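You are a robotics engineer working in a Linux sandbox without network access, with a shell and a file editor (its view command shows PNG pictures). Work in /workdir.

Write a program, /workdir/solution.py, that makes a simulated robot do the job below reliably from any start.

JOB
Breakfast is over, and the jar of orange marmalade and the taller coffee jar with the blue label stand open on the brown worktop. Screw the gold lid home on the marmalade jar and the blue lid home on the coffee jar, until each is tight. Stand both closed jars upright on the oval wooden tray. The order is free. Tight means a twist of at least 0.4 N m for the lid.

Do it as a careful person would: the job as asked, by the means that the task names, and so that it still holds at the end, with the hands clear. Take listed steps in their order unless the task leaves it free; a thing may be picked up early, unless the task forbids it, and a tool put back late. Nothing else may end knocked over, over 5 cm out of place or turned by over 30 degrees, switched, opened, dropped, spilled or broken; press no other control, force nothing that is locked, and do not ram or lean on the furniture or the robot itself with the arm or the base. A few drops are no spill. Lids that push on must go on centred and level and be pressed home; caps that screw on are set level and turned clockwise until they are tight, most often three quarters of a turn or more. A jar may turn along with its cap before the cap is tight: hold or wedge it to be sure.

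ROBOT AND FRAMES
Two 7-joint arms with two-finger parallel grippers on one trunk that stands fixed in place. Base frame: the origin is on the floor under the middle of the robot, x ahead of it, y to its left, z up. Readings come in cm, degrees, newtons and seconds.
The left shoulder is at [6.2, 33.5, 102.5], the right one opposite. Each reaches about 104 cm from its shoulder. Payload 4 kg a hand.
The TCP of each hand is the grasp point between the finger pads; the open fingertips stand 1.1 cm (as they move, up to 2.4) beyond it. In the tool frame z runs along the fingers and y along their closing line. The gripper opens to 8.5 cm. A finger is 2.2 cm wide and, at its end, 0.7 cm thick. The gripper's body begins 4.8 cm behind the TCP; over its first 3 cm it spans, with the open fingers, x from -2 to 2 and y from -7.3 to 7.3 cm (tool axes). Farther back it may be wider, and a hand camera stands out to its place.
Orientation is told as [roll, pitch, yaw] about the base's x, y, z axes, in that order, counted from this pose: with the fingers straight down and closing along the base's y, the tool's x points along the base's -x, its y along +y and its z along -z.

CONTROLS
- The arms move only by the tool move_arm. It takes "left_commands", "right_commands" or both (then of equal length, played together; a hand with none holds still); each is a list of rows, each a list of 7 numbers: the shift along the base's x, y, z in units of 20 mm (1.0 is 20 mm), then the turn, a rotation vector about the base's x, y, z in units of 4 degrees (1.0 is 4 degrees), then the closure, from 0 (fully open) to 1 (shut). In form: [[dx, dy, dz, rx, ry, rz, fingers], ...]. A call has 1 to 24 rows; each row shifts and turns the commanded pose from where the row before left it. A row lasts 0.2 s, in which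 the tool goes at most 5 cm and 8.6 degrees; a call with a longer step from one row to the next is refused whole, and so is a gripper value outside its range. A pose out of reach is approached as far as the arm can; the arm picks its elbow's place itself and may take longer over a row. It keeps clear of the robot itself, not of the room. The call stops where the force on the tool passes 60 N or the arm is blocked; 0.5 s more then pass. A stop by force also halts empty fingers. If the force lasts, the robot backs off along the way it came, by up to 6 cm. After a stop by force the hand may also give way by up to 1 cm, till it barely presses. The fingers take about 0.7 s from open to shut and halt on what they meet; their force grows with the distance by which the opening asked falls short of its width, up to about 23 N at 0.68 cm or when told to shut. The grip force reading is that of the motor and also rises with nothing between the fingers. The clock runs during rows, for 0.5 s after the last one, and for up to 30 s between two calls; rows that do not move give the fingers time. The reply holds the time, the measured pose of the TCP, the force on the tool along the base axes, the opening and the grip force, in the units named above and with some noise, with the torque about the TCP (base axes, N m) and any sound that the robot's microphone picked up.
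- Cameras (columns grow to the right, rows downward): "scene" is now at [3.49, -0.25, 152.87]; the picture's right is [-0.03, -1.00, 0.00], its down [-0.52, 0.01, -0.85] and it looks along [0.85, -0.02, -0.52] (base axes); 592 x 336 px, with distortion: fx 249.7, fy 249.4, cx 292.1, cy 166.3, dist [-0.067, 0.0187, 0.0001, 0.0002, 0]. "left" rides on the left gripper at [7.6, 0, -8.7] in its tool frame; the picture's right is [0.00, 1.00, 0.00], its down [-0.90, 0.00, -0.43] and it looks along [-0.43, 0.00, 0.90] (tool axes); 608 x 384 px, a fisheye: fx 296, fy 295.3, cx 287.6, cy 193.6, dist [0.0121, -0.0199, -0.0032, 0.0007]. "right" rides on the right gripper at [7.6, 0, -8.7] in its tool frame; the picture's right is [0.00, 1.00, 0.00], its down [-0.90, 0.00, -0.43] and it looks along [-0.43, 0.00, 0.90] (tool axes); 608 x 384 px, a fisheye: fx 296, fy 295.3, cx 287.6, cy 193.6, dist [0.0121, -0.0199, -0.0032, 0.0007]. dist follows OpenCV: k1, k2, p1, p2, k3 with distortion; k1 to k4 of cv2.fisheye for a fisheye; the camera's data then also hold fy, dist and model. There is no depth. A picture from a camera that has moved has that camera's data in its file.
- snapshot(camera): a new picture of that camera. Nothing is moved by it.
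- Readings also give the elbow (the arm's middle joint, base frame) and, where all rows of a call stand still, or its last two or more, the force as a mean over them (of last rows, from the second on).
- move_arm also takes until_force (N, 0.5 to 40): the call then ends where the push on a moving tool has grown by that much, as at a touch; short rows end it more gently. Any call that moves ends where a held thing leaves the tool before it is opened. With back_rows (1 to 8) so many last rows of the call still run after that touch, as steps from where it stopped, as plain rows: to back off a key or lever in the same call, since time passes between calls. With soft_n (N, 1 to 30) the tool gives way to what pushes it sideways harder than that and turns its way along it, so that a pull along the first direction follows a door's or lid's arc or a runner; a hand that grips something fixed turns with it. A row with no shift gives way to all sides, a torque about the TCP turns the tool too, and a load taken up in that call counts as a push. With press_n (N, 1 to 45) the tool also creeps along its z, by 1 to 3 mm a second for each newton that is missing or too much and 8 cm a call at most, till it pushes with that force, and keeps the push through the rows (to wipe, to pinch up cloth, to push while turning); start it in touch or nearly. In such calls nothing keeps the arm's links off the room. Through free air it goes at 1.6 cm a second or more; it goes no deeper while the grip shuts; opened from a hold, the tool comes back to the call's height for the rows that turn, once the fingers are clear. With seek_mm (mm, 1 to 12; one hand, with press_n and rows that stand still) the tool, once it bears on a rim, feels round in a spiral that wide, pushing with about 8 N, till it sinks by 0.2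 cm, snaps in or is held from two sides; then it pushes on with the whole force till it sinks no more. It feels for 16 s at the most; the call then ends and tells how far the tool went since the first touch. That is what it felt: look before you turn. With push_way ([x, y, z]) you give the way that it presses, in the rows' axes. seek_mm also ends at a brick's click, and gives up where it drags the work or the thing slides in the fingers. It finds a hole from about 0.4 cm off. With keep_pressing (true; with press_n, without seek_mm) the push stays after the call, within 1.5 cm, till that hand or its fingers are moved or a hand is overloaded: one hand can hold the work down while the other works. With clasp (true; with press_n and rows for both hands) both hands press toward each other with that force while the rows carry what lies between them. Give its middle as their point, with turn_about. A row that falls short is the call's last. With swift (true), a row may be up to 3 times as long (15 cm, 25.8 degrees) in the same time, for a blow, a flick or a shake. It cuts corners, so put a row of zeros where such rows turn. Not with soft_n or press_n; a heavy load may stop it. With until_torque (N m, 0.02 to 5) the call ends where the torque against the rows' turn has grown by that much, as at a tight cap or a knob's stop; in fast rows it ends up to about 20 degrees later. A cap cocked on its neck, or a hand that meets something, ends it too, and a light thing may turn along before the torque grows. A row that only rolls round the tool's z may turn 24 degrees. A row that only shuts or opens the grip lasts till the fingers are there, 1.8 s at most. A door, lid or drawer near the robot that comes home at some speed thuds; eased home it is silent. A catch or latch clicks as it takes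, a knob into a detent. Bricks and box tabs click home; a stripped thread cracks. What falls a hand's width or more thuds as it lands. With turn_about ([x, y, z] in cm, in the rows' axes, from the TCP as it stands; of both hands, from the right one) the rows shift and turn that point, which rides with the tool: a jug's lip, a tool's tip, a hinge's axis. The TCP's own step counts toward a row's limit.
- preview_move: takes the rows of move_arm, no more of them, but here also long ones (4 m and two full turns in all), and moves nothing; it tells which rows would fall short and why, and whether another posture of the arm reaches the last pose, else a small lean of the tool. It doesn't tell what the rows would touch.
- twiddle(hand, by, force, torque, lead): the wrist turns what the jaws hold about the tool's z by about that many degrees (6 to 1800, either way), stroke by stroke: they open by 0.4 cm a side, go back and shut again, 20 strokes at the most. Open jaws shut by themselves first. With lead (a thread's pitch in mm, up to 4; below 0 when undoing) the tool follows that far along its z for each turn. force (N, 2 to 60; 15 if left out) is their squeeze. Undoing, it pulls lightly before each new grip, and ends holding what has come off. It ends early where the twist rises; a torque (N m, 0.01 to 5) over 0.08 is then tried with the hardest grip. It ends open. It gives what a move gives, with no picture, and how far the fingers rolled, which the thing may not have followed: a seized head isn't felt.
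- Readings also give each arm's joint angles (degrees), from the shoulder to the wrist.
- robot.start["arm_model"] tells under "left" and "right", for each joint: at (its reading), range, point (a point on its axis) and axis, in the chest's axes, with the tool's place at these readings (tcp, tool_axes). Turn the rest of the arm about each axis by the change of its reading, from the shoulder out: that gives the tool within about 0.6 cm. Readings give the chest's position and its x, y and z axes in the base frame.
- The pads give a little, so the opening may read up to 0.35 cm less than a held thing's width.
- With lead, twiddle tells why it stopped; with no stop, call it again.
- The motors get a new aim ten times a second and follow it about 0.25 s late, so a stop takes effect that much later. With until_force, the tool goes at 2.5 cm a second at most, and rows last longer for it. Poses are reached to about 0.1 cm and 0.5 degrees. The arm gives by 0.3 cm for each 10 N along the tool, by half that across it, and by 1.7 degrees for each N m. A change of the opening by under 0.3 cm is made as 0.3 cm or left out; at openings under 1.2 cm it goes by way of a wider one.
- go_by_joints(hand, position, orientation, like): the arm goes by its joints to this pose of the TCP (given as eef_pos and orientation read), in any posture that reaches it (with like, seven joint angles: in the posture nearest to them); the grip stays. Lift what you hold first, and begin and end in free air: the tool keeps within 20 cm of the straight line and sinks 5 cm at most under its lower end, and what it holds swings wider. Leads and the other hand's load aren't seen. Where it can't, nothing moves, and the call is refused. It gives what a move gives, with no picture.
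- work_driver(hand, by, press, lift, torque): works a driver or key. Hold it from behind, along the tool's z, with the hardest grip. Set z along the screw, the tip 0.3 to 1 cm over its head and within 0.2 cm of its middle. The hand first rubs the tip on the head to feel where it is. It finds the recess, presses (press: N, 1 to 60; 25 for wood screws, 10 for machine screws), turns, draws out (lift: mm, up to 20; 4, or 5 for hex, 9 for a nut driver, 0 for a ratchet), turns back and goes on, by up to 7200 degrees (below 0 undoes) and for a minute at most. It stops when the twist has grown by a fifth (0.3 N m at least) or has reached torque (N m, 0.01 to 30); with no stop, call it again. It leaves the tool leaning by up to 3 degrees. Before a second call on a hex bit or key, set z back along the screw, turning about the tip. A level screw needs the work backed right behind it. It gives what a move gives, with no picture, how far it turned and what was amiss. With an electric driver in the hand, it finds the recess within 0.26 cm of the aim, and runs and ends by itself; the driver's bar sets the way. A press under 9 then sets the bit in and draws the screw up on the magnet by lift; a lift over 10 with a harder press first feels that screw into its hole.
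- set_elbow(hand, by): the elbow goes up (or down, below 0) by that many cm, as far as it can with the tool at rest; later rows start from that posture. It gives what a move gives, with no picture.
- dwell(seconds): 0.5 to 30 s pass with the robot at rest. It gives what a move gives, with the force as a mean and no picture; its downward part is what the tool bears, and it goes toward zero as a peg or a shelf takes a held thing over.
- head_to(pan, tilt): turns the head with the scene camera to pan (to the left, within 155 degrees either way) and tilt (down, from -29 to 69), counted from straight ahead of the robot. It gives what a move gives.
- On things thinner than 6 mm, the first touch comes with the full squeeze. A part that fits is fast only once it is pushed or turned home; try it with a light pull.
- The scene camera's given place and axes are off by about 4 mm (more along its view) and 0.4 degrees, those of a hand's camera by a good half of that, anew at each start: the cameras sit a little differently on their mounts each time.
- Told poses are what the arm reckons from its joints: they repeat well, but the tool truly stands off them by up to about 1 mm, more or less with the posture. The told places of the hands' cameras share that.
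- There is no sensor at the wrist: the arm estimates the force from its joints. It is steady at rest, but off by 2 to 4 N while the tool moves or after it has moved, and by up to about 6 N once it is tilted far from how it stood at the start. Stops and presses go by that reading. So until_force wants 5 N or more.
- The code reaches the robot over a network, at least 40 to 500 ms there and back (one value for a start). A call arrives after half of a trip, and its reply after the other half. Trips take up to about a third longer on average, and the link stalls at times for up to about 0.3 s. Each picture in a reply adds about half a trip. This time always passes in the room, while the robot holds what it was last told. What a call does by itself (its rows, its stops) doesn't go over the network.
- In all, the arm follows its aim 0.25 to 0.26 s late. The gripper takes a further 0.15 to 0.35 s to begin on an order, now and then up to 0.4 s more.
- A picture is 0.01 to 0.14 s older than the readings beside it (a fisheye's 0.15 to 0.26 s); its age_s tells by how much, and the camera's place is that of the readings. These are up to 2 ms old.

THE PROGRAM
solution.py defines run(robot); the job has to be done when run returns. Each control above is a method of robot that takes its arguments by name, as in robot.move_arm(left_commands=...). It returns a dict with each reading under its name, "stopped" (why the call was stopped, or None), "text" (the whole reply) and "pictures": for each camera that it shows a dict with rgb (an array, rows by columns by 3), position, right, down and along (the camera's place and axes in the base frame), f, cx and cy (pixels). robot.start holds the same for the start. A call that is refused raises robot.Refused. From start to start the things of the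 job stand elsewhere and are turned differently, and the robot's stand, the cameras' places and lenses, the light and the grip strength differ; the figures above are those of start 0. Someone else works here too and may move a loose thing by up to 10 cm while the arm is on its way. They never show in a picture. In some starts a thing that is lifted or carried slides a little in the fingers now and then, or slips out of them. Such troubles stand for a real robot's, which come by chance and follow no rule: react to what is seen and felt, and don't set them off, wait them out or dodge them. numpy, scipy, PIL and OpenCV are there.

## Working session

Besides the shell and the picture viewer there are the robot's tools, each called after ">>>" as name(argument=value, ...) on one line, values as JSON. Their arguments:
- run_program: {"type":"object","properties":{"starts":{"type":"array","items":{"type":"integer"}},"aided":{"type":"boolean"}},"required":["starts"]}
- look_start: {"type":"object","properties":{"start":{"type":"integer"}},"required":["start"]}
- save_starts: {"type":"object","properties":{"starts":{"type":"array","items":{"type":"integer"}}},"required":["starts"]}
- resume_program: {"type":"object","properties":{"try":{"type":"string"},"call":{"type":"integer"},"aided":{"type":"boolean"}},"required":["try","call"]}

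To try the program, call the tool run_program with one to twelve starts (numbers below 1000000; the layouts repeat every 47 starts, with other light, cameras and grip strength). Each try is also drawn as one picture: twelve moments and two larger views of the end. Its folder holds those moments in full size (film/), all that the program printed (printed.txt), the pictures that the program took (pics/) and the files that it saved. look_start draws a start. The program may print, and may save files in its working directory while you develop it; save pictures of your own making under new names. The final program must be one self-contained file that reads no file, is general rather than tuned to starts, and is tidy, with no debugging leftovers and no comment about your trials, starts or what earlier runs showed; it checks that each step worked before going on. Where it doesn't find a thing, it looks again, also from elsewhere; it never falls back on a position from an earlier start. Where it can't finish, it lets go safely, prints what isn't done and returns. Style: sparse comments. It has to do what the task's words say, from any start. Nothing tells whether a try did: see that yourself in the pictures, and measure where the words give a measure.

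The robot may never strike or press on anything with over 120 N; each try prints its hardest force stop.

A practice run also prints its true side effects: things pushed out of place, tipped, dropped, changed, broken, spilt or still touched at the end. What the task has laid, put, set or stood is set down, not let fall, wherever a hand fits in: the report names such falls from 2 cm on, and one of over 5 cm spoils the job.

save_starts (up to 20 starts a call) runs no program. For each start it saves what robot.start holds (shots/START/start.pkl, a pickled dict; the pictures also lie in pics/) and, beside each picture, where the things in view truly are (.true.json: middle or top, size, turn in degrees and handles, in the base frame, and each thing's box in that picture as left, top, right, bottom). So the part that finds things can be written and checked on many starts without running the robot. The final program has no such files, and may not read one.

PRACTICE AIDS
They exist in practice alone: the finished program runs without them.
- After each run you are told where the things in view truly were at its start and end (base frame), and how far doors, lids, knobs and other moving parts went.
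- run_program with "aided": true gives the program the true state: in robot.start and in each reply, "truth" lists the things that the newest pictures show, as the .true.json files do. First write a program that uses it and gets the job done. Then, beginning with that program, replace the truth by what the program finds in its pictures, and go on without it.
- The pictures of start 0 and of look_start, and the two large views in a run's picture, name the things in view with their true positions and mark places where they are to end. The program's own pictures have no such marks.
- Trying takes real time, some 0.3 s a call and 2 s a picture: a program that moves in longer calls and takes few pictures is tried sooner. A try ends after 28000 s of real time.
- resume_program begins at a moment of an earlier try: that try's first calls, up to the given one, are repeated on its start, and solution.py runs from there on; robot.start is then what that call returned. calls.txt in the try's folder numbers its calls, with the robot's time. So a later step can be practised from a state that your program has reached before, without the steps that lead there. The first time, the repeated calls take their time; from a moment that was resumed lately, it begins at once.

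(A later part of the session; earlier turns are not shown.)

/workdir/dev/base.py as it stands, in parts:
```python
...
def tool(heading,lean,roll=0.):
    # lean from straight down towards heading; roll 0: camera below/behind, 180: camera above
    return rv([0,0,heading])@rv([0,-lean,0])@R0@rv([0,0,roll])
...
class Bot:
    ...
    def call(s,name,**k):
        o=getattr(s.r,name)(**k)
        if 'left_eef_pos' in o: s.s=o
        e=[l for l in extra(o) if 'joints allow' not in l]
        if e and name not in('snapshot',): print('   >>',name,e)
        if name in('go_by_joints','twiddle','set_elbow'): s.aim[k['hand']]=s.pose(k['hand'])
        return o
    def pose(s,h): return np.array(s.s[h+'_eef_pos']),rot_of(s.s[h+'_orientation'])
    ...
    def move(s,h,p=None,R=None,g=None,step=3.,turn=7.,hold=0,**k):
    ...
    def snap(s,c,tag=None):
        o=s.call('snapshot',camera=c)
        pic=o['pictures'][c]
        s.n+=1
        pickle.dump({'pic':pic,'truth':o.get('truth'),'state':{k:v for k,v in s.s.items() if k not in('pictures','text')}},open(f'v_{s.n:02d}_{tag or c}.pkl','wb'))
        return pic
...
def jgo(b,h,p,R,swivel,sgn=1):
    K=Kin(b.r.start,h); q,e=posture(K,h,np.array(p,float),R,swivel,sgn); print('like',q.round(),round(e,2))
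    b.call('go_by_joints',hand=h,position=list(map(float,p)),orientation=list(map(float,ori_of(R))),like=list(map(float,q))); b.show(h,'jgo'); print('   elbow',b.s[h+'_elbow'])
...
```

View /workdir/dev/m.png

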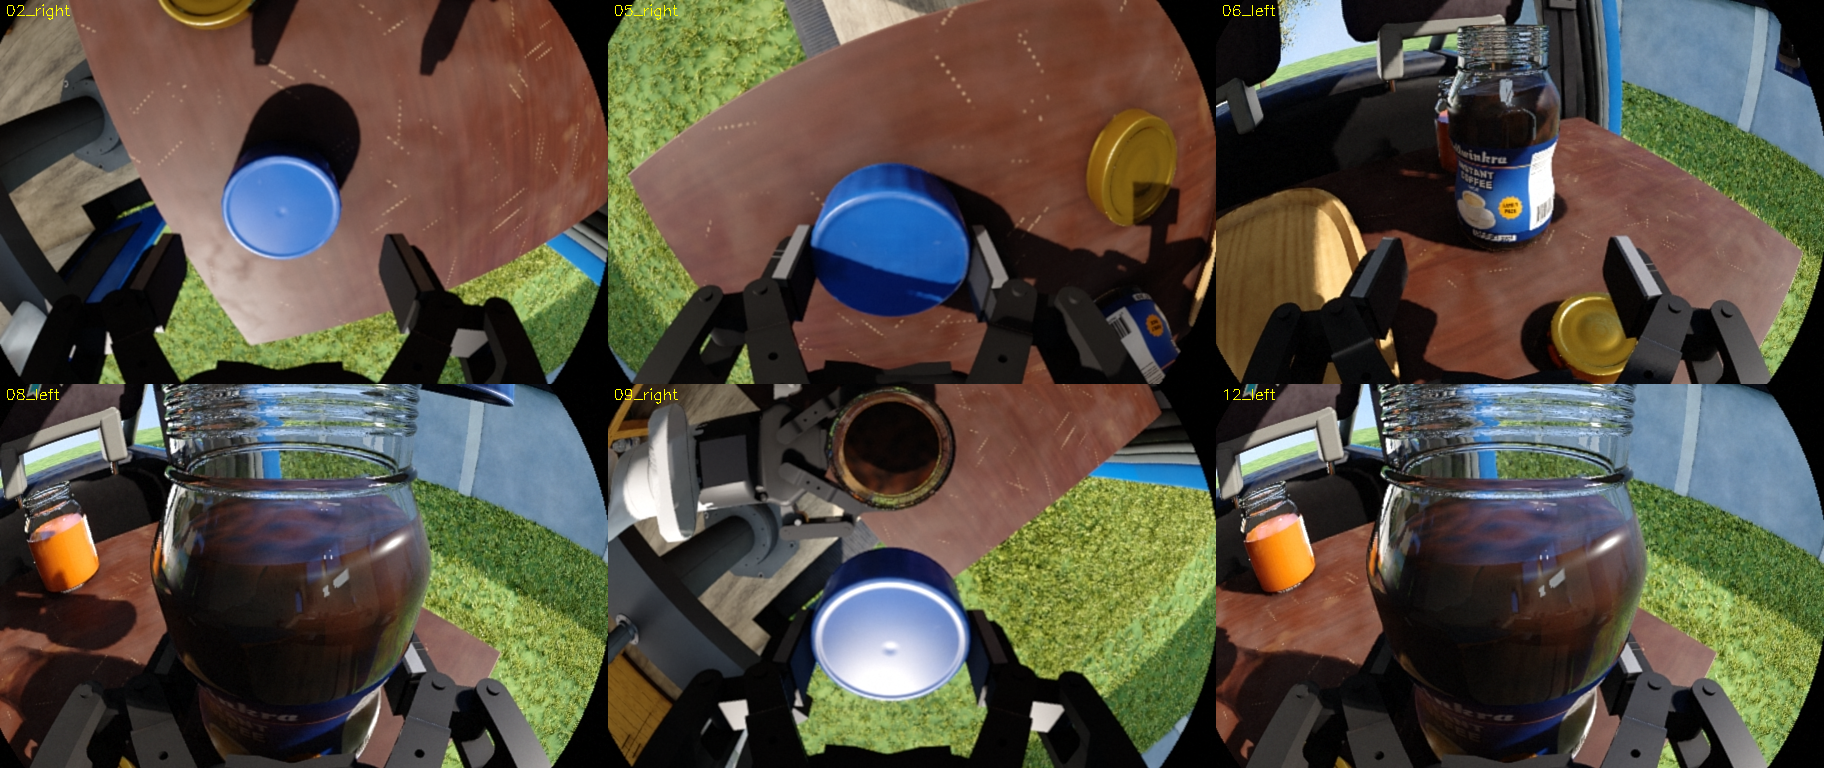

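>>> resume_program(try="011_start31", call=47, aided=true)

```text
start 31: the program ran to its end; ended at 159 s after 27 calls; force stops 0; side effects: coffee jar is still touched; coffee jar/cap is still touched; picture: runs/012_start31/film.png
truly, at the start (base frame, cm): orange marmalade jar middle [93.1, -8.4, 89.9], turned 82.0 degrees; oval wooden tray middle [79.1, 17.3, 85.6], turned 95.0 degrees; coffee jar middle [81.1, -6.7, 92.9], turned -155.0 degrees; lid middle [67.0, -19.0, 86.1], turned -90.0 degrees; lid middle [68.0, -6.0, 85.5], turned -90.0 degrees
truly, at the end (base frame, cm): orange marmalade jar middle [93.1, -8.4, 89.9], turned 82.0 degrees; oval wooden tray middle [79.1, 17.3, 85.6], turned 95.0 degrees; coffee jar middle [65.7, -17.1, 93.0], turned 177.0 degrees; lid middle [65.6, -17.0, 100.2], turned -108.0 degrees; lid middle [68.0, -6.0, 85.5], turned -90.0 degrees; sliding worktop middle [79.7, -1.1, 83.7], slid to 0.0 (shut 0.0, open 30.5); rosette sticker middle [103.9, -9.4, 112.0], turned -90.0 degrees; bowl middle [71.8, 10.8, 60.3], turned -91.0 degrees; bowl middle [71.8, 12.5, 60.3], turned -90.0 degrees; bowl middle [71.8, 14.3, 60.7], turned -90.0 degrees; passenger headrest middle [109.7, -10.3, 110.0], slid to -0.0 (shut 0.0, open 6.0)
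truly, parts that move: sliding worktop slides from 0 (shut) to 305 (open) mm: 0 at the start, 0 to 0 on the way, 0 at the end; passenger headrest slides from 0 (shut) to 60 (open) mm: -0 at the start, -0 to -0 on the way, -0 at the end
.5 stopped in row 7 (ri
      [([66.1, -17.2, 92.9], -166.0, 0), ([66.0, -17.1, 102.4], -80.0, 1)]
turn0 95.2 [66.03, -17.14, 102.9] yaw -50.2 F [0.3, -1.9, 1.6] Tz 0.01 -0.17 w 6.51 q7 120.3 
turn1 97.0 [66.02, -17.2, 102.15] yaw -90.2 F [0.7, -2.6, 2.0] Tz 0.11 -0.19 w 6.51 q7 82.5 
turn2 98.8 [65.96, -17.16, 101.76] yaw -130.0 F [0.3, -1.4, 5.0] Tz 0.16 -0.23 w 6.51 q7 44.5 
turn3 100.6 [65.91, -17.14, 101.71] yaw -170.2 F [-1.3, -3.0, 6.9] Tz 0.0 -0.26 w 6.51 q7 6.2 
turn4 102.4 [65.93, -17.07, 101.66] yaw 150.2 F [-1.4, -2.9, 5.1] Tz -0.07 -0.35 w 6.51 q7 -31.7 
turn5 104.6 [65.96, -17.03, 101.62] yaw 110.1 F [-1.0, -1.4, 5.4] Tz -0.01 -0.34 w 6.51 q7 -70.3 
turn6 106.4 [66.03, -17.06, 101.57] yaw 69.8 F [1.5, -1.9, 5.6] Tz 0.04 -0.3 w 6.51 q7 -109.0 
turn7 108.2 [66.08, -17.1, 101.53] yaw 30.0 F [1.4, -2.5, 6.8] Tz 0.04 -0.3 w 6.51 q7 -147.1 
      [([66.1, -17.1, 93.0], -167.0, 0), ([66.1, -17.1, 100.2], -41.0, 0)]
   >> twiddle ['fingers rolled: 41.0', 'strokes: 2', 'stopped: the twist at the wrist rose to the torque asked for']
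tw 133.2 [66.11, -16.98, 101.59] yaw -149.2 F [0.8, -1.5, 1.4] Tz -0.02 -0.33 w 8.08 q7 21.5 the twist at the wri
      [([66.0, -17.1, 92.9], -177.0, 0), ([66.0, -17.1, 100.2], -101.0, 0)]
   >> twiddle ['fingers rolled: 1.0', 'strokes: 2', 'stopped: the twist at the wrist rose to the torque asked for']
tw 146.3 [66.04, -16.98, 101.65] yaw -154.4 F [0.3, -1.2, 1.8] Tz -0.04 -0.08 w 8.08 q7 16.6 the twist at the wri
      [([65.8, -17.0, 93.0], -178.0, 0), ([65.8, -17.0, 100.2], -103.0, 0)]
shut 148.9 [66.05, -16.91, 101.71] yaw -154.2 F [-1.7, -0.9, 3.7] Tz -0.12 -0.13 w 6.49 q7 16.7 
turn0 150.4 [66.07, -16.95, 101.71] yaw -156.3 F [0.4, -1.9, 3.8] Tz 1.04 -1.15 w 6.49 q7 14.7 
      [([65.9, -17.1, 93.0], -179.0, 0), ([65.9, -17.1, 100.2], -105.0, 0)]
turn1 152.4 [66.06, -16.98, 101.72] yaw -160.3 F [1.5, -2.7, 3.7] Tz 0.93 -1.28 w 6.49 q7 10.9 
      [([65.8, -17.1, 93.0], 179.0, 0), ([65.8, -17.1, 100.2], -106.0, 0)]
turn2 154.3 [66.06, -16.99, 101.74] yaw -164.4 F [2.7, -2.1, 3.7] Tz 0.97 -1.17 w 6.51 q7 7.0 
      [([65.7, -17.1, 93.0], 177.0, 1), ([65.6, -17.1, 100.2], -108.0, 1)]
turn3 156.3 [66.08, -16.99, 101.74] yaw -169.0 F [2.8, -0.7, 4.0] Tz 0.88 -1.07 w 6.55 q7 2.6 
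      [([65.7, -17.1, 93.0], 177.0, 1), ([65.6, -17.1, 100.2], -108.0, 1)]
turn4 158.2 [66.03, -16.98, 101.72] yaw -173.2 F [1.1, -3.6, 1.3] Tz 0.84 -1.16 w 6.55 q7 -1.4 
      [([65.7, -17.1, 93.0], 177.0, 1), ([65.6, -17.0, 100.2], -108.0, 1)]
```

```bash
cd /workdir; sed -n 12,19p runs/006_start1/calls.txt; cat > dev/e8.py <<'E'
def lb(b,tag):
    o=b.s; print(tag,'t',o['time'],'p',o['left_eef_pos'],'aim',b.aim['left'][0].round(2),'o',o['left_orientation'],'F',o['left_contact_force'],'T',o['left_torque'],o['left_joint angles'],o['stopped'])
def run(robot):
    b=Bot(robot); b.grip['left']=1.; g=b.pose('left')[0]; lb(b,'0')
    for z in(.3,.6,1,1.5,2,2.5,3,1,.5):
        b.move('left',g+[0,0,z],step=.5,hold=3); lb(b,'lift')
    o=b.call('snapshot',camera='left'); print([t for t in o['truth'] if 'marm' in t['name']])
E
cat dev/base.py dev/e8.py > solution.py
```

```text
12 26.4 s go_by_joints
13 29.6 s move_arm
14 32.8 s move_arm
15 34.9 s move_arm
16 36.9 s move_arm
17 38.6 s dwell
18 41.4 s dwell
19 45.4 s move_arm
```

>>> resume_program(try="006_start1", call=15, aided=true)

```text
start 1: the program ran to its end; ended at 50 s after 10 calls; force stops 0; side effects: jam jar is still touched; jam jar/cap is still touched; picture: runs/013_start1/film.png
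truly, at the start (base frame, cm): orange marmalade jar middle [91.9, -9.0, 89.9], turned -147.0 degrees; oval wooden tray middle [79.0, 13.0, 85.6], turned -90.0 degrees; coffee jar middle [85.6, -26.1, 92.9], turned 21.0 degrees; lid middle [67.0, -19.0, 86.1], turned -90.0 degrees
truly, at the end (base frame, cm): orange marmalade jar middle [91.9, -8.9, 90.3], turned -147.0 degrees; oval wooden tray middle [79.0, 13.0, 85.6], turned -90.0 degrees; coffee jar middle [85.6, -26.1, 92.9], turned 21.0 degrees; lid middle [66.0, -26.0, 98.5], turned -90.0 degrees; lid middle [67.0, -19.0, 86.1], turned -90.0 degrees; sliding worktop middle [79.7, -1.0, 83.7], slid to 0.0 (shut 0.0, open 30.5); rosette sticker middle [103.9, -9.4, 112.0], turned -90.0 degrees; passenger headrest middle [109.7, -10.3, 110.0], slid to -0.0 (shut 0.0, open 6.0); breakfast board middle [77.2, 0.5, 57.3], turned -90.0 degrees; breakfast board middle [76.6, -0.8, 57.2], turned -90.0 degrees; breakfast board middle [76.0, -2.0, 57.1], turned -90.0 degrees; plate middle [75.0, 2.1, 58.1], turned -90.0 degrees; plate middle [75.0, 3.1, 58.0], turned -90.0 degrees; plate middle [75.0, 4.0, 58.0], turned -90.0 degrees; plate middle [75.0, 5.0, 58.0], turned -90.0 degrees; bowl middle [71.8, 10.9, 60.3], turned -91.0 degrees
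truly, parts that move: sliding worktop slides from 0 (shut) to 305 (open) mm: 0 at the start, 0 to 0 on the way, 0 at the end; passenger headrest slides from 0 (shut) to 60 (open) mm: -0 at the start, -0 to -0 on the way, -0 at the end
0 t 34.9 p [91.93, -9.04, 90.07] aim [91.93 -9.04 90.07] o [0.2, 81.9, 153.0] F [-0.2, -1.1, 1.4] T [-0.05, 0.12, 0.04] [26.1, 74.0, 1.7, 54.6, 3.4, -30.6, -4.4] None
lift t 36.5 p [91.93, -8.99, 90.08] aim [91.93 -9.04 90.37] o [0.1, 81.8, 153.0] F [-0.4, 1.1, -2.8] T [-0.04, 0.08, 0.05] [26.1, 73.9, 1.7, 54.7, 3.4, -30.5, -4.4] None
lift t 38.0 p [91.88, -9.0, 90.08] aim [91.93 -9.04 90.67] o [0.2, 81.6, 153.0] F [-0.3, 1.3, -2.9] T [-0.11, 0.02, -0.06] [26.1, 73.8, 1.7, 54.8, 3.4, -30.3, -4.4] None
lift t 39.6 p [91.92, -8.98, 90.1] aim [91.93 -9.04 91.07] o [0.3, 81.4, 153.1] F [-0.4, 1.5, -3.1] T [-0.17, 0.07, -0.18] [26.0, 73.7, 1.6, 54.8, 3.6, -29.9, -4.5] None
lift t 41.2 p [91.82, -8.98, 90.17] aim [91.93 -9.04 91.57] o [0.2, 81.1, 153.1] F [0.0, 0.8, -3.0] T [0.05, 0.12, -0.03] [26.1, 73.4, 1.6, 55.0, 3.5, -29.6, -4.4] None
lift t 42.7 p [91.76, -8.93, 90.11] aim [91.93 -9.04 92.07] o [0.2, 80.8, 153.1] F [-0.2, 1.3, -2.4] T [0.06, 0.15, -0.12] [26.1, 73.2, 1.6, 55.3, 3.6, -29.3, -4.4] None
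lift t 44.3 p [91.71, -8.91, 90.12] aim [91.93 -9.04 92.57] o [0.2, 80.5, 153.1] F [0.0, 1.3, -2.3] T [0.08, 0.18, -0.15] [26.1, 73.0, 1.6, 55.4, 3.6, -29.0, -4.4] None
   >> move_arm ['stops so far: 1', 'stopped in row 4 (left hand): the arm was blocked; the commanded pose is now the measured one']
lift t 46.4 p [91.65, -8.89, 90.13] aim [91.65 -8.89 90.13] o [0.3, 80.2, 153.2] F [-0.5, 1.8, 0.9] T [0.15, 0.07, -0.05] [26.0, 72.8, 1.5, 55.6, 3.7, -28.6, -4.4] stopped in row 4 (left hand): the arm was blocked; the commanded pose is now the measured one
   >> move_arm ['stops so far: 1']
lift t 48.1 p [91.81, -8.98, 90.16] aim [91.93 -9.04 91.07] o [0.3, 79.7, 153.2] F [-0.6, 1.0, -3.2] T [0.1, 0.15, 0.11] [26.0, 72.7, 1.4, 54.9, 3.8, -27.4, -4.5] None
   >> move_arm ['stops so far: 1']
lift t 49.7 p [91.9, -8.97, 90.39] aim [91.93 -9.04 90.57] o [0.3, 80.1, 153.1] F [-1.1, 0.6, -3.1] T [0.0, 0.23, -0.01] [25.9, 72.8, 1.4, 54.8, 3.9, -27.7, -4.5] None
[{'name': 'orange marmalade jar', 'centre': [91.9, -8.9, 90.3], 'size': [7.2, 7.2, 10.3], 'yaw': -147.0, 'tilt': 2, 'foot_top_z': [85.0, 95.6]}]
```

```bash
cd /workdir; cat > dev/e8.py <<'E'
def lb(b,tag):
    o=b.s; print(tag,'p',o['left_eef_pos'],'aim',b.aim['left'][0].round(2),'o',o['left_orientation'][1],'Fz',o['left_contact_force'][2],o['left_joint angles'],o['stopped'])
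def run(robot):
    b=Bot(robot); b.grip['left']=1.; g=b.pose('left')[0]; lb(b,'0')
    u=np.array([np.cos(np.radians(27)),-np.sin(np.radians(27)),0])
    for d in(2,4,7):
        b.move('left',g-u*d,step=1,hold=2); lb(b,f'slid{d}')
        b.move('left',g-u*d+[0,0,1.5],step=.5,hold=3); lb(b,'lift')
        b.move('left',g-u*d,step=.5,hold=2)
    b.move('left',g=0.,hold=2); b.move('left',g-u*17,hold=2)
    b.move('left',[75,18,97],tool(-12,82,180),hold=2)
    for x in(90,96,100,103):
        b.move('left',[x,18-(x-75)*.1,95],hold=3); lb(b,'far')
        b.move('left',[x,18-(x-75)*.1,97],hold=3); lb(b,'farup')
E
cat dev/base.py dev/e8.py > solution.py
```

```text
(no output)
```

>>> resume_program(try="006_start1", call=15, aided=true)

```text
start 1: the program ran to its end; ended at 72 s after 20 calls; force stops 0; side effects: headrest centre is still touched; jam jar/cap is still touched; picture: runs/014_start1/film.png
truly, at the start (base frame, cm): orange marmalade jar middle [91.9, -9.0, 89.9], turned -147.0 degrees; oval wooden tray middle [79.0, 13.0, 85.6], turned -90.0 degrees; coffee jar middle [85.6, -26.1, 92.9], turned 21.0 degrees; lid middle [67.0, -19.0, 86.1], turned -90.0 degrees
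truly, at the end (base frame, cm): orange marmalade jar middle [85.7, -5.8, 89.9], turned -147.0 degrees; oval wooden tray middle [77.5, 15.9, 85.6], turned -104.0 degrees; coffee jar middle [85.6, -26.1, 92.9], turned 21.0 degrees; lid middle [66.0, -26.0, 98.5], turned -90.0 degrees; lid middle [67.0, -19.0, 86.1], turned -90.0 degrees; narrow seat headrest middle [109.8, 28.3, 109.1], slid to -0.0 (shut 0.0, open 6.0); rosette sticker middle [103.9, -9.4, 112.0], turned -90.0 degrees; passenger headrest middle [109.7, -10.3, 110.0], slid to -0.0 (shut 0.0, open 6.0); sliding worktop middle [79.7, -1.0, 83.7], slid to -0.0 (shut 0.0, open 30.5)
truly, parts that move: sliding worktop slides from 0 (shut) to 305 (open) mm: -0 at the start, -0 to -0 on the way, -0 at the end; passenger headrest slides from 0 (shut) to 60 (open) mm: -0 at the start, -0 to -0 on the way, -0 at the end; narrow seat headrest slides from 0 (shut) to 60 (open) mm: -0 at the start, -0 to -0 on the way, -0 at the end
0 p [91.93, -9.04, 90.07] aim [91.93 -9.04 90.07] o 81.9 Fz 1.4 [26.1, 74.0, 1.7, 54.6, 3.4, -30.6, -4.4] None
slid2 p [90.19, -8.07, 90.06] aim [90.15 -8.13 90.07] o 81.9 Fz 1.8 [26.1, 71.6, 1.7, 61.1, 3.1, -34.7, -4.0] None
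lift p [90.18, -8.1, 91.46] aim [90.15 -8.13 91.57] o 81.9 Fz -2.7 [26.1, 70.1, 1.6, 61.6, 3.3, -33.7, -4.0] None
slid4 p [88.43, -7.24, 90.07] aim [88.37 -7.22 90.07] o 81.9 Fz -4.2 [26.1, 69.4, 1.6, 67.0, 2.9, -38.4, -3.5] None
lift p [88.42, -7.23, 91.5] aim [88.37 -7.22 91.57] o 81.9 Fz -4.0 [26.0, 68.0, 1.5, 67.5, 3.1, -37.4, -3.6] None
slid7 p [85.72, -5.88, 90.06] aim [85.69 -5.86 90.07] o 81.9 Fz -2.1 [26.0, 66.6, 1.4, 75.2, 2.5, -43.8, -3.0] None
lift p [85.72, -5.84, 91.51] aim [85.69 -5.86 91.57] o 81.9 Fz -3.5 [25.9, 65.0, 1.3, 75.8, 2.8, -42.7, -3.0] None
far p [90.05, 16.46, 95.04] aim [90.  16.5 95. ] o 82.1 Fz 1.1 [14.5, 58.7, 6.7, 84.2, 2.1, -44.9, -7.0] None
farup p [90.04, 16.47, 97.01] aim [90.  16.5 97. ] o 82.1 Fz 0.8 [14.4, 56.6, 6.6, 84.4, 2.4, -43.0, -7.0] None
far p [95.99, 15.89, 94.96] aim [96.  15.9 95. ] o 82.0 Fz 1.0 [13.2, 64.4, 6.2, 68.6, 3.5, -35.1, -8.1] None
farup p [96.01, 15.87, 97.02] aim [96.  15.9 97. ] o 82.1 Fz 1.1 [13.1, 62.4, 6.0, 68.8, 3.9, -33.3, -8.2] None
far p [100.04, 15.48, 95.0] aim [100.   15.5  95. ] o 82.0 Fz 0.7 [12.1, 69.1, 5.5, 56.2, 4.8, -27.5, -9.1] None
farup p [100.06, 15.48, 96.99] aim [100.   15.5  97. ] o 82.0 Fz 0.9 [12.0, 67.3, 5.2, 56.3, 5.4, -25.9, -9.3] None
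far p [102.73, 16.03, 95.43] aim [103.   15.2  95. ] o 82.6 Fz 4.2 [12.0, 72.8, 6.7, 46.8, 2.9, -22.1, -8.6] None
farup p [102.61, 15.88, 95.5] aim [103.   15.2  97. ] o 81.2 Fz -2.0 [11.9, 72.1, 6.2, 46.9, 3.7, -20.2, -9.3] None
```

```bash
cd /workdir; ls runs/014_start1/film; python3 - <<'E'
import cv2,glob,numpy as np
fs=sorted(glob.glob('/workdir/runs/014_start1/film/*.png'))[:12]
ims=[cv2.resize(cv2.imread(f)[90:260,190:440],None,fx=1.5,fy=1.5,interpolation=cv2.INTER_CUBIC) for f in fs]
for i,f in zip(ims,fs): cv2.putText(i,f.split('/')[-1],(5,15),0,.5,(0,255,255))
cv2.imwrite('/workdir/dev/m.png',np.vstack([np.hstack(ims[r:r+4]) for r in(0,4,8)]))
E
```

```text
00_33s.png
01_39s.png
02_39s.png
03_44s.png
04_50s.png
05_55s.png
06_55s.png
07_60s.png
08_65s.png
09_70s.png
10_70s.png
11_72s.png
```

View /workdir/dev/m.png

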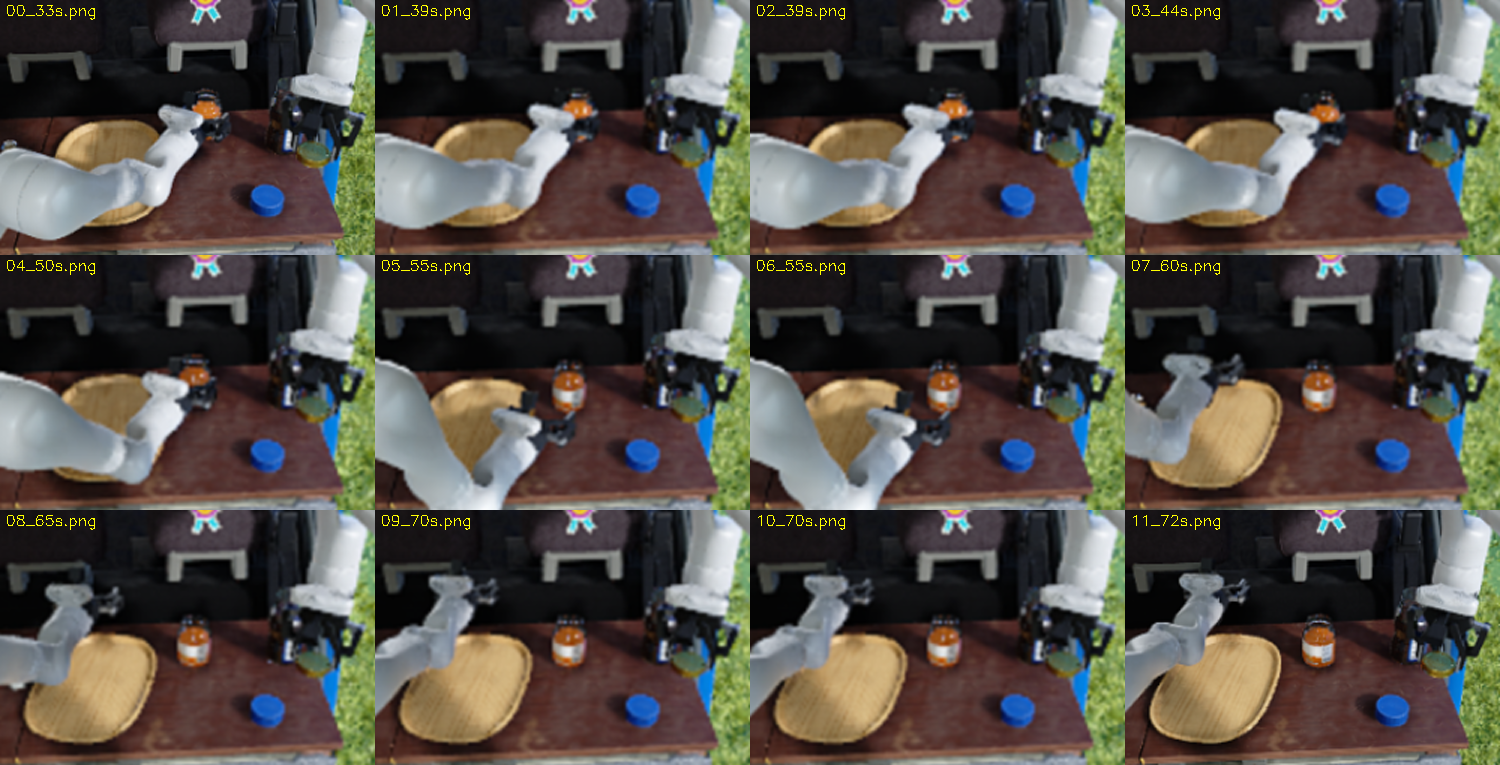

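```bash
cd /workdir; sed -n 24,30p runs/014_start1/calls.txt; cat > dev/e8.py <<'E'
def tr(b,tag):
    o=b.call('snapshot',camera='scene'); print(tag,b.s['time'],b.s['left_eef_pos'],b.s['left_contact_force'],[(t['centre'],t['yaw']) for t in o['truth'] if 'tray' in t['name']])
def run(robot):
    b=Bot(robot); g=b.pose('left')[0]; tr(b,'0')
    b.move('left',g+[0,0,9],hold=2); tr(b,'up')
    b.move('left',[76,8,99],hold=2); tr(b,'half')
    b.move('left',[75,18,99],tool(-12,82,180),hold=2); tr(b,'side')
    b.move('left',[85,17,97],hold=2); tr(b,'side')
E
cat dev/base.py dev/e8.py > solution.py
```

```text
24 51.4 s move_arm
25 53.1 s move_arm
26 55.1 s move_arm
27 57.7 s move_arm
28 60.2 s move_arm
29 61.8 s move_arm
30 63.8 s move_arm
```

>>> resume_program(try="014_start1", call=26, aided=true)

```text
start 1: the program ran to its end; ended at 65 s after 9 calls; force stops 0; side effects: jam jar/cap is still touched; picture: runs/015_start1/film.png
truly, at the start (base frame, cm): orange marmalade jar middle [91.9, -9.0, 89.9], turned -147.0 degrees; oval wooden tray middle [79.0, 13.0, 85.6], turned -90.0 degrees; coffee jar middle [85.6, -26.1, 92.9], turned 21.0 degrees; lid middle [67.0, -19.0, 86.1], turned -90.0 degrees
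truly, at the end (base frame, cm): orange marmalade jar middle [85.7, -5.8, 89.9], turned -147.0 degrees; oval wooden tray middle [77.5, 15.0, 85.6], turned -100.0 degrees; coffee jar middle [85.6, -26.1, 92.9], turned 21.0 degrees; lid middle [66.0, -26.0, 98.5], turned -90.0 degrees; lid middle [67.0, -19.0, 86.1], turned -90.0 degrees; salt shaker middle [79.0, 32.6, 89.2], turned -90.0 degrees; sliding worktop middle [79.7, -1.0, 83.7], slid to 0.0 (shut 0.0, open 30.5); narrow seat headrest middle [109.8, 28.3, 109.1], slid to -0.0 (shut 0.0, open 6.0); rosette sticker middle [103.9, -9.4, 112.0], turned -90.0 degrees; bowl middle [71.8, 14.3, 60.7], turned -90.0 degrees; passenger headrest middle [109.7, -10.3, 110.0], slid to -0.0 (shut 0.0, open 6.0); bowl middle [71.8, 12.5, 60.3], turned -90.0 degrees; bowl middle [71.8, 10.9, 60.3], turned -91.0 degrees; plate middle [75.0, 5.0, 58.0], turned -90.0 degrees; plate middle [75.0, 4.0, 58.0], turned -90.0 degrees; plate middle [75.0, 3.1, 58.0], turned -90.0 degrees
truly, parts that move: sliding worktop slides from 0 (shut) to 305 (open) mm: -0 at the start, -0 to -0 on the way, 0 at the end; passenger headrest slides from 0 (shut) to 60 (open) mm: -0 at the start, -0 to -0 on the way, -0 at the end; narrow seat headrest slides from 0 (shut) to 60 (open) mm: -0 at the start, -0 to -0 on the way, -0 at the end
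0 55.1 [76.82, -1.38, 90.26] [0.6, -0.2, 5.1] [([77.5, 15.0, 85.6], -100.0)]
up 57.3 [76.77, -1.3, 99.07] [-1.2, 1.1, 0.3] [([77.5, 15.0, 85.6], -100.0)]
half 59.6 [76.03, 8.01, 98.77] [-1.3, 0.7, 0.1] [([77.5, 15.0, 85.6], -100.0)]
side 62.0 [75.0, 18.03, 98.81] [0.1, 2.3, 1.8] [([77.5, 15.0, 85.6], -100.0)]
side 64.3 [84.97, 16.99, 96.8] [-0.5, 2.4, -0.2] [([77.5, 15.0, 85.6], -100.0)]
```

```bash
cd /workdir; cat > dev/e9.py <<'E'
def run(robot):
    b=Bot(robot)
    b.call('head_to',pan=10,tilt=40)
    jgo(b,'left',[64,47,101],tool(0,88,180),0,-1)
    for roll,top in((180,93),(90,95),(0,99)):
        R=tool(0,90,roll)
        b.move('left',[64,47,101],R)
        for d in(3,6,8,10,12,14,17,20,26):
            b.move('left',[59+d,47,top]); 
            o=b.call('move_arm',left_commands=[[0,0,-.25,0,0,0,0]]*(int((top-85.5)*2) if top<97 else 24),until_force=5)
            b.aim['left']=b.pose('left')
            print('roll',roll,'d',d,'depth',round(b.s['left_eef_pos'][2]-84.8,2),b.s['left_orientation'],(o['stopped'] or '')[20:70])
            b.move('left',[59+d,47,top])
        b.snap('scene')
E
cat dev/base.py dev/e9.py | sed "s/if e and name not in('snapshot',)/if 0/" > solution.py
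```

```text
(no output)
```

>>> run_program(starts=[1])

```text
start 1: the program ran to its end; ended at 162 s after 89 calls; force stops 0; side effects: none; picture: runs/016_start1/film.png
truly, at the start (base frame, cm): orange marmalade jar middle [91.9, -9.0, 89.9], turned -147.0 degrees; oval wooden tray middle [79.0, 13.0, 85.6], turned -90.0 degrees; coffee jar middle [85.6, -26.1, 92.9], turned 21.0 degrees; lid middle [67.0, -19.0, 86.1], turned -90.0 degrees
truly, at the end (base frame, cm): orange marmalade jar middle [91.9, -9.0, 89.9], turned -147.0 degrees; oval wooden tray middle [79.0, 13.0, 85.6], turned -90.0 degrees; coffee jar middle [85.6, -26.1, 92.9], turned 21.0 degrees; salt shaker middle [79.0, 32.6, 89.2], turned -90.0 degrees; narrow seat headrest middle [109.8, 28.3, 109.1], slid to -0.0 (shut 0.0, open 6.0); lid middle [67.0, -19.0, 86.1], turned -90.0 degrees; cutlery drawer middle [79.0, 42.4, 56.4], slid to 0.0 (shut 0.0, open 30.0); white caddy middle [73.7, 48.5, 57.5], turned -69.0 degrees
truly, parts that move: cutlery drawer slides from 0 (shut) to 300 (open) mm: 0 at the start, 0 to 0 on the way, 0 at the end; narrow seat headrest slides from 0 (shut) to 60 (open) mm: -0 at the start, -0 to -0 on the way, -0 at the end
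8.2, -84.8, -2.2] stop None
   elbow [31.01, 46.49, 133.5]
roll 180 d 3 depth 1.39 [154.7, 89.8, -25.1] eft hand): the force on the tool changed by as muc
roll 180 d 6 depth 1.84 [49.1, 89.9, -130.6] eft hand): the force on the tool changed by as muc
roll 180 d 8 depth 1.95 [37.0, 89.9, -142.7] eft hand): the force on the tool changed by as muc
roll 180 d 10 depth 5.34 [58.2, 90.0, -121.5] ft hand): the force on the tool changed by as much
roll 180 d 12 depth 5.29 [36.1, 89.9, -143.7] ft hand): the force on the tool changed by as much
roll 180 d 14 depth 5.31 [50.4, 90.0, -129.4] ft hand): the force on the tool changed by as much
roll 180 d 17 depth 5.3 [42.0, 90.0, -137.8] ft hand): the force on the tool changed by as much
roll 180 d 20 depth 5.28 [27.6, 89.8, -152.1] ft hand): the force on the tool changed by as much
roll 180 d 26 depth 5.31 [45.4, 90.0, -134.3] ft hand): the force on the tool changed by as much
roll 90 d 3 depth 6.41 [89.9, -0.1, -89.8] eft hand): the force on the tool changed by as muc
roll 90 d 6 depth 7.43 [89.9, -0.1, -89.8] ft hand): the force on the tool changed by as much
roll 90 d 8 depth 7.42 [89.9, -0.1, -89.8] ft hand): the force on the tool changed by as much
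roll 90 d 10 depth 7.41 [89.9, -0.1, -89.8] ft hand): the force on the tool changed by as much
roll 90 d 12 depth 7.43 [89.9, -0.1, -89.8] ft hand): the force on the tool changed by as much
roll 90 d 14 depth 7.42 [89.8, -0.1, -89.8] ft hand): the force on the tool changed by as much
roll 90 d 17 depth 7.41 [89.9, -0.1, -89.8] ft hand): the force on the tool changed by as much
roll 90 d 20 depth 7.45 [89.9, -0.1, -89.8] ft hand): the force on the tool changed by as much
roll 90 d 26 depth 7.42 [89.9, -0.1, -89.8] ft hand): the force on the tool changed by as much
roll 0 d 3 depth 2.19 [-165.4, -89.5, 165.5] 
roll 0 d 6 depth 2.13 [-157.4, -89.5, 157.5] 
roll 0 d 8 depth 2.21 [-156.7, -89.6, 156.8] 
roll 0 d 10 depth 9.68 [-155.4, -89.7, 155.5] eft hand): the force on the tool changed by as muc
roll 0 d 12 depth 9.78 [-160.8, -89.6, 160.8] eft hand): the force on the tool changed by as muc
roll 0 d 14 depth 9.76 [-152.6, -89.7, 152.7] eft hand): the force on the tool changed by as muc
roll 0 d 17 depth 9.74 [-155.2, -89.7, 155.2] eft hand): the force on the tool changed by as muc
roll 0 d 20 depth 9.77 [-159.4, -89.7, 159.5] eft hand): the force on the tool changed by as muc
roll 0 d 26 depth 9.75 [-149.1, -89.8, 149.2] eft hand): the force on the tool changed by as muc
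```

```bash
cd /workdir; cat > dev/e9.py <<'E'
def run(robot):
    b=Bot(robot)
    b.call('head_to',pan=-10,tilt=40)
    jgo(b,'right',[58,-25,108],tool(5,80,180),-10,-1)
    R=tool(0,85,180); b.grip['right']=1.
    for z in(91,101):
      for y in(-30.5,-32,-33.5,-35.5,-38,-42):
        b.move('right',[72,y,z],R)
        o=b.move('right',[95,y,z],step=1,until_force=5)
        print('z',z,'y',y,'tip x',round(b.s['right_eef_pos'][0]+2.4,1),b.s['right_contact_force'],(o['stopped'] or '')[20:70])
        b.move('right',[72,y,z],R)
E
cat dev/base.py dev/e9.py | sed "s/if e and name not in('snapshot',)/if 0/" > solution.py
```

```text
(no output)
```

>>> run_program(starts=[31], aided=true)

```text
start 31: the program ran to its end; ended at 175 s after 38 calls; force stops 0; side effects: none; picture: runs/017_start31/film.png
truly, at the start (base frame, cm): orange marmalade jar middle [93.1, -8.4, 89.9], turned 82.0 degrees; oval wooden tray middle [79.1, 17.3, 85.6], turned 95.0 degrees; coffee jar middle [81.1, -6.7, 92.9], turned -155.0 degrees; lid middle [67.0, -19.0, 86.1], turned -90.0 degrees; lid middle [68.0, -6.0, 85.5], turned -90.0 degrees
truly, at the end (base frame, cm): orange marmalade jar middle [93.1, -8.4, 89.9], turned 82.0 degrees; oval wooden tray middle [79.1, 17.3, 85.6], turned 95.0 degrees; coffee jar middle [81.1, -6.7, 92.9], turned -155.0 degrees; lid middle [67.0, -19.0, 86.1], turned -90.0 degrees; lid middle [68.0, -6.0, 85.5], turned -90.0 degrees
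truly, parts that move: sliding worktop slides from 0 (shut) to 305 (open) mm: 0 at the start, 0 to 0 on the way, 0 at the end; passenger headrest slides from 0 (shut) to 60 (open) mm: -0 at the start, -0 to -0 on the way, -0 at the end
like [ 19.  15.   7. 143.  -9. -58.   2.] 0.59
jgo right t 10.5 p [58.02, -24.99, 108.0] o [0.1, 79.9, -175.0] F [-2.5, 0.1, 1.2] T [0.12, 0.15, -0.01] w 8.53 0.1 q [16.9, 15.8, 4.0, 144.1, -9.1, -59.8, 2.1] stop None
   elbow [17.19, -30.2, 142.99]
z 91 y -30.5 tip x 97.4 [-1.5, -0.6, 2.5] 
z 91 y -32 tip x 97.4 [-2.0, 0.0, 0.5] 
z 91 y -33.5 tip x 97.3 [-2.4, 0.3, 1.7] 
z 91 y -35.5 tip x 97.3 [-2.3, -0.2, 1.8] 
z 91 y -38 tip x 97.2 [-2.9, -2.0, 1.7] 
z 91 y -42 tip x 97.2 [-2.3, -0.9, 1.7] 
z 101 y -30.5 tip x 97.2 [-2.2, 0.0, 1.3] 
z 101 y -32 tip x 97.1 [-2.1, -1.8, 2.9] 
z 101 y -33.5 tip x 97.1 [-2.0, -1.1, 1.4] 
z 101 y -35.5 tip x 97.0 [-1.9, -0.7, 2.9] 
z 101 y -38 tip x 97.0 [-2.8, -0.7, 2.2] 
z 101 y -42 tip x 96.9 [-2.2, -1.6, 1.6]
```

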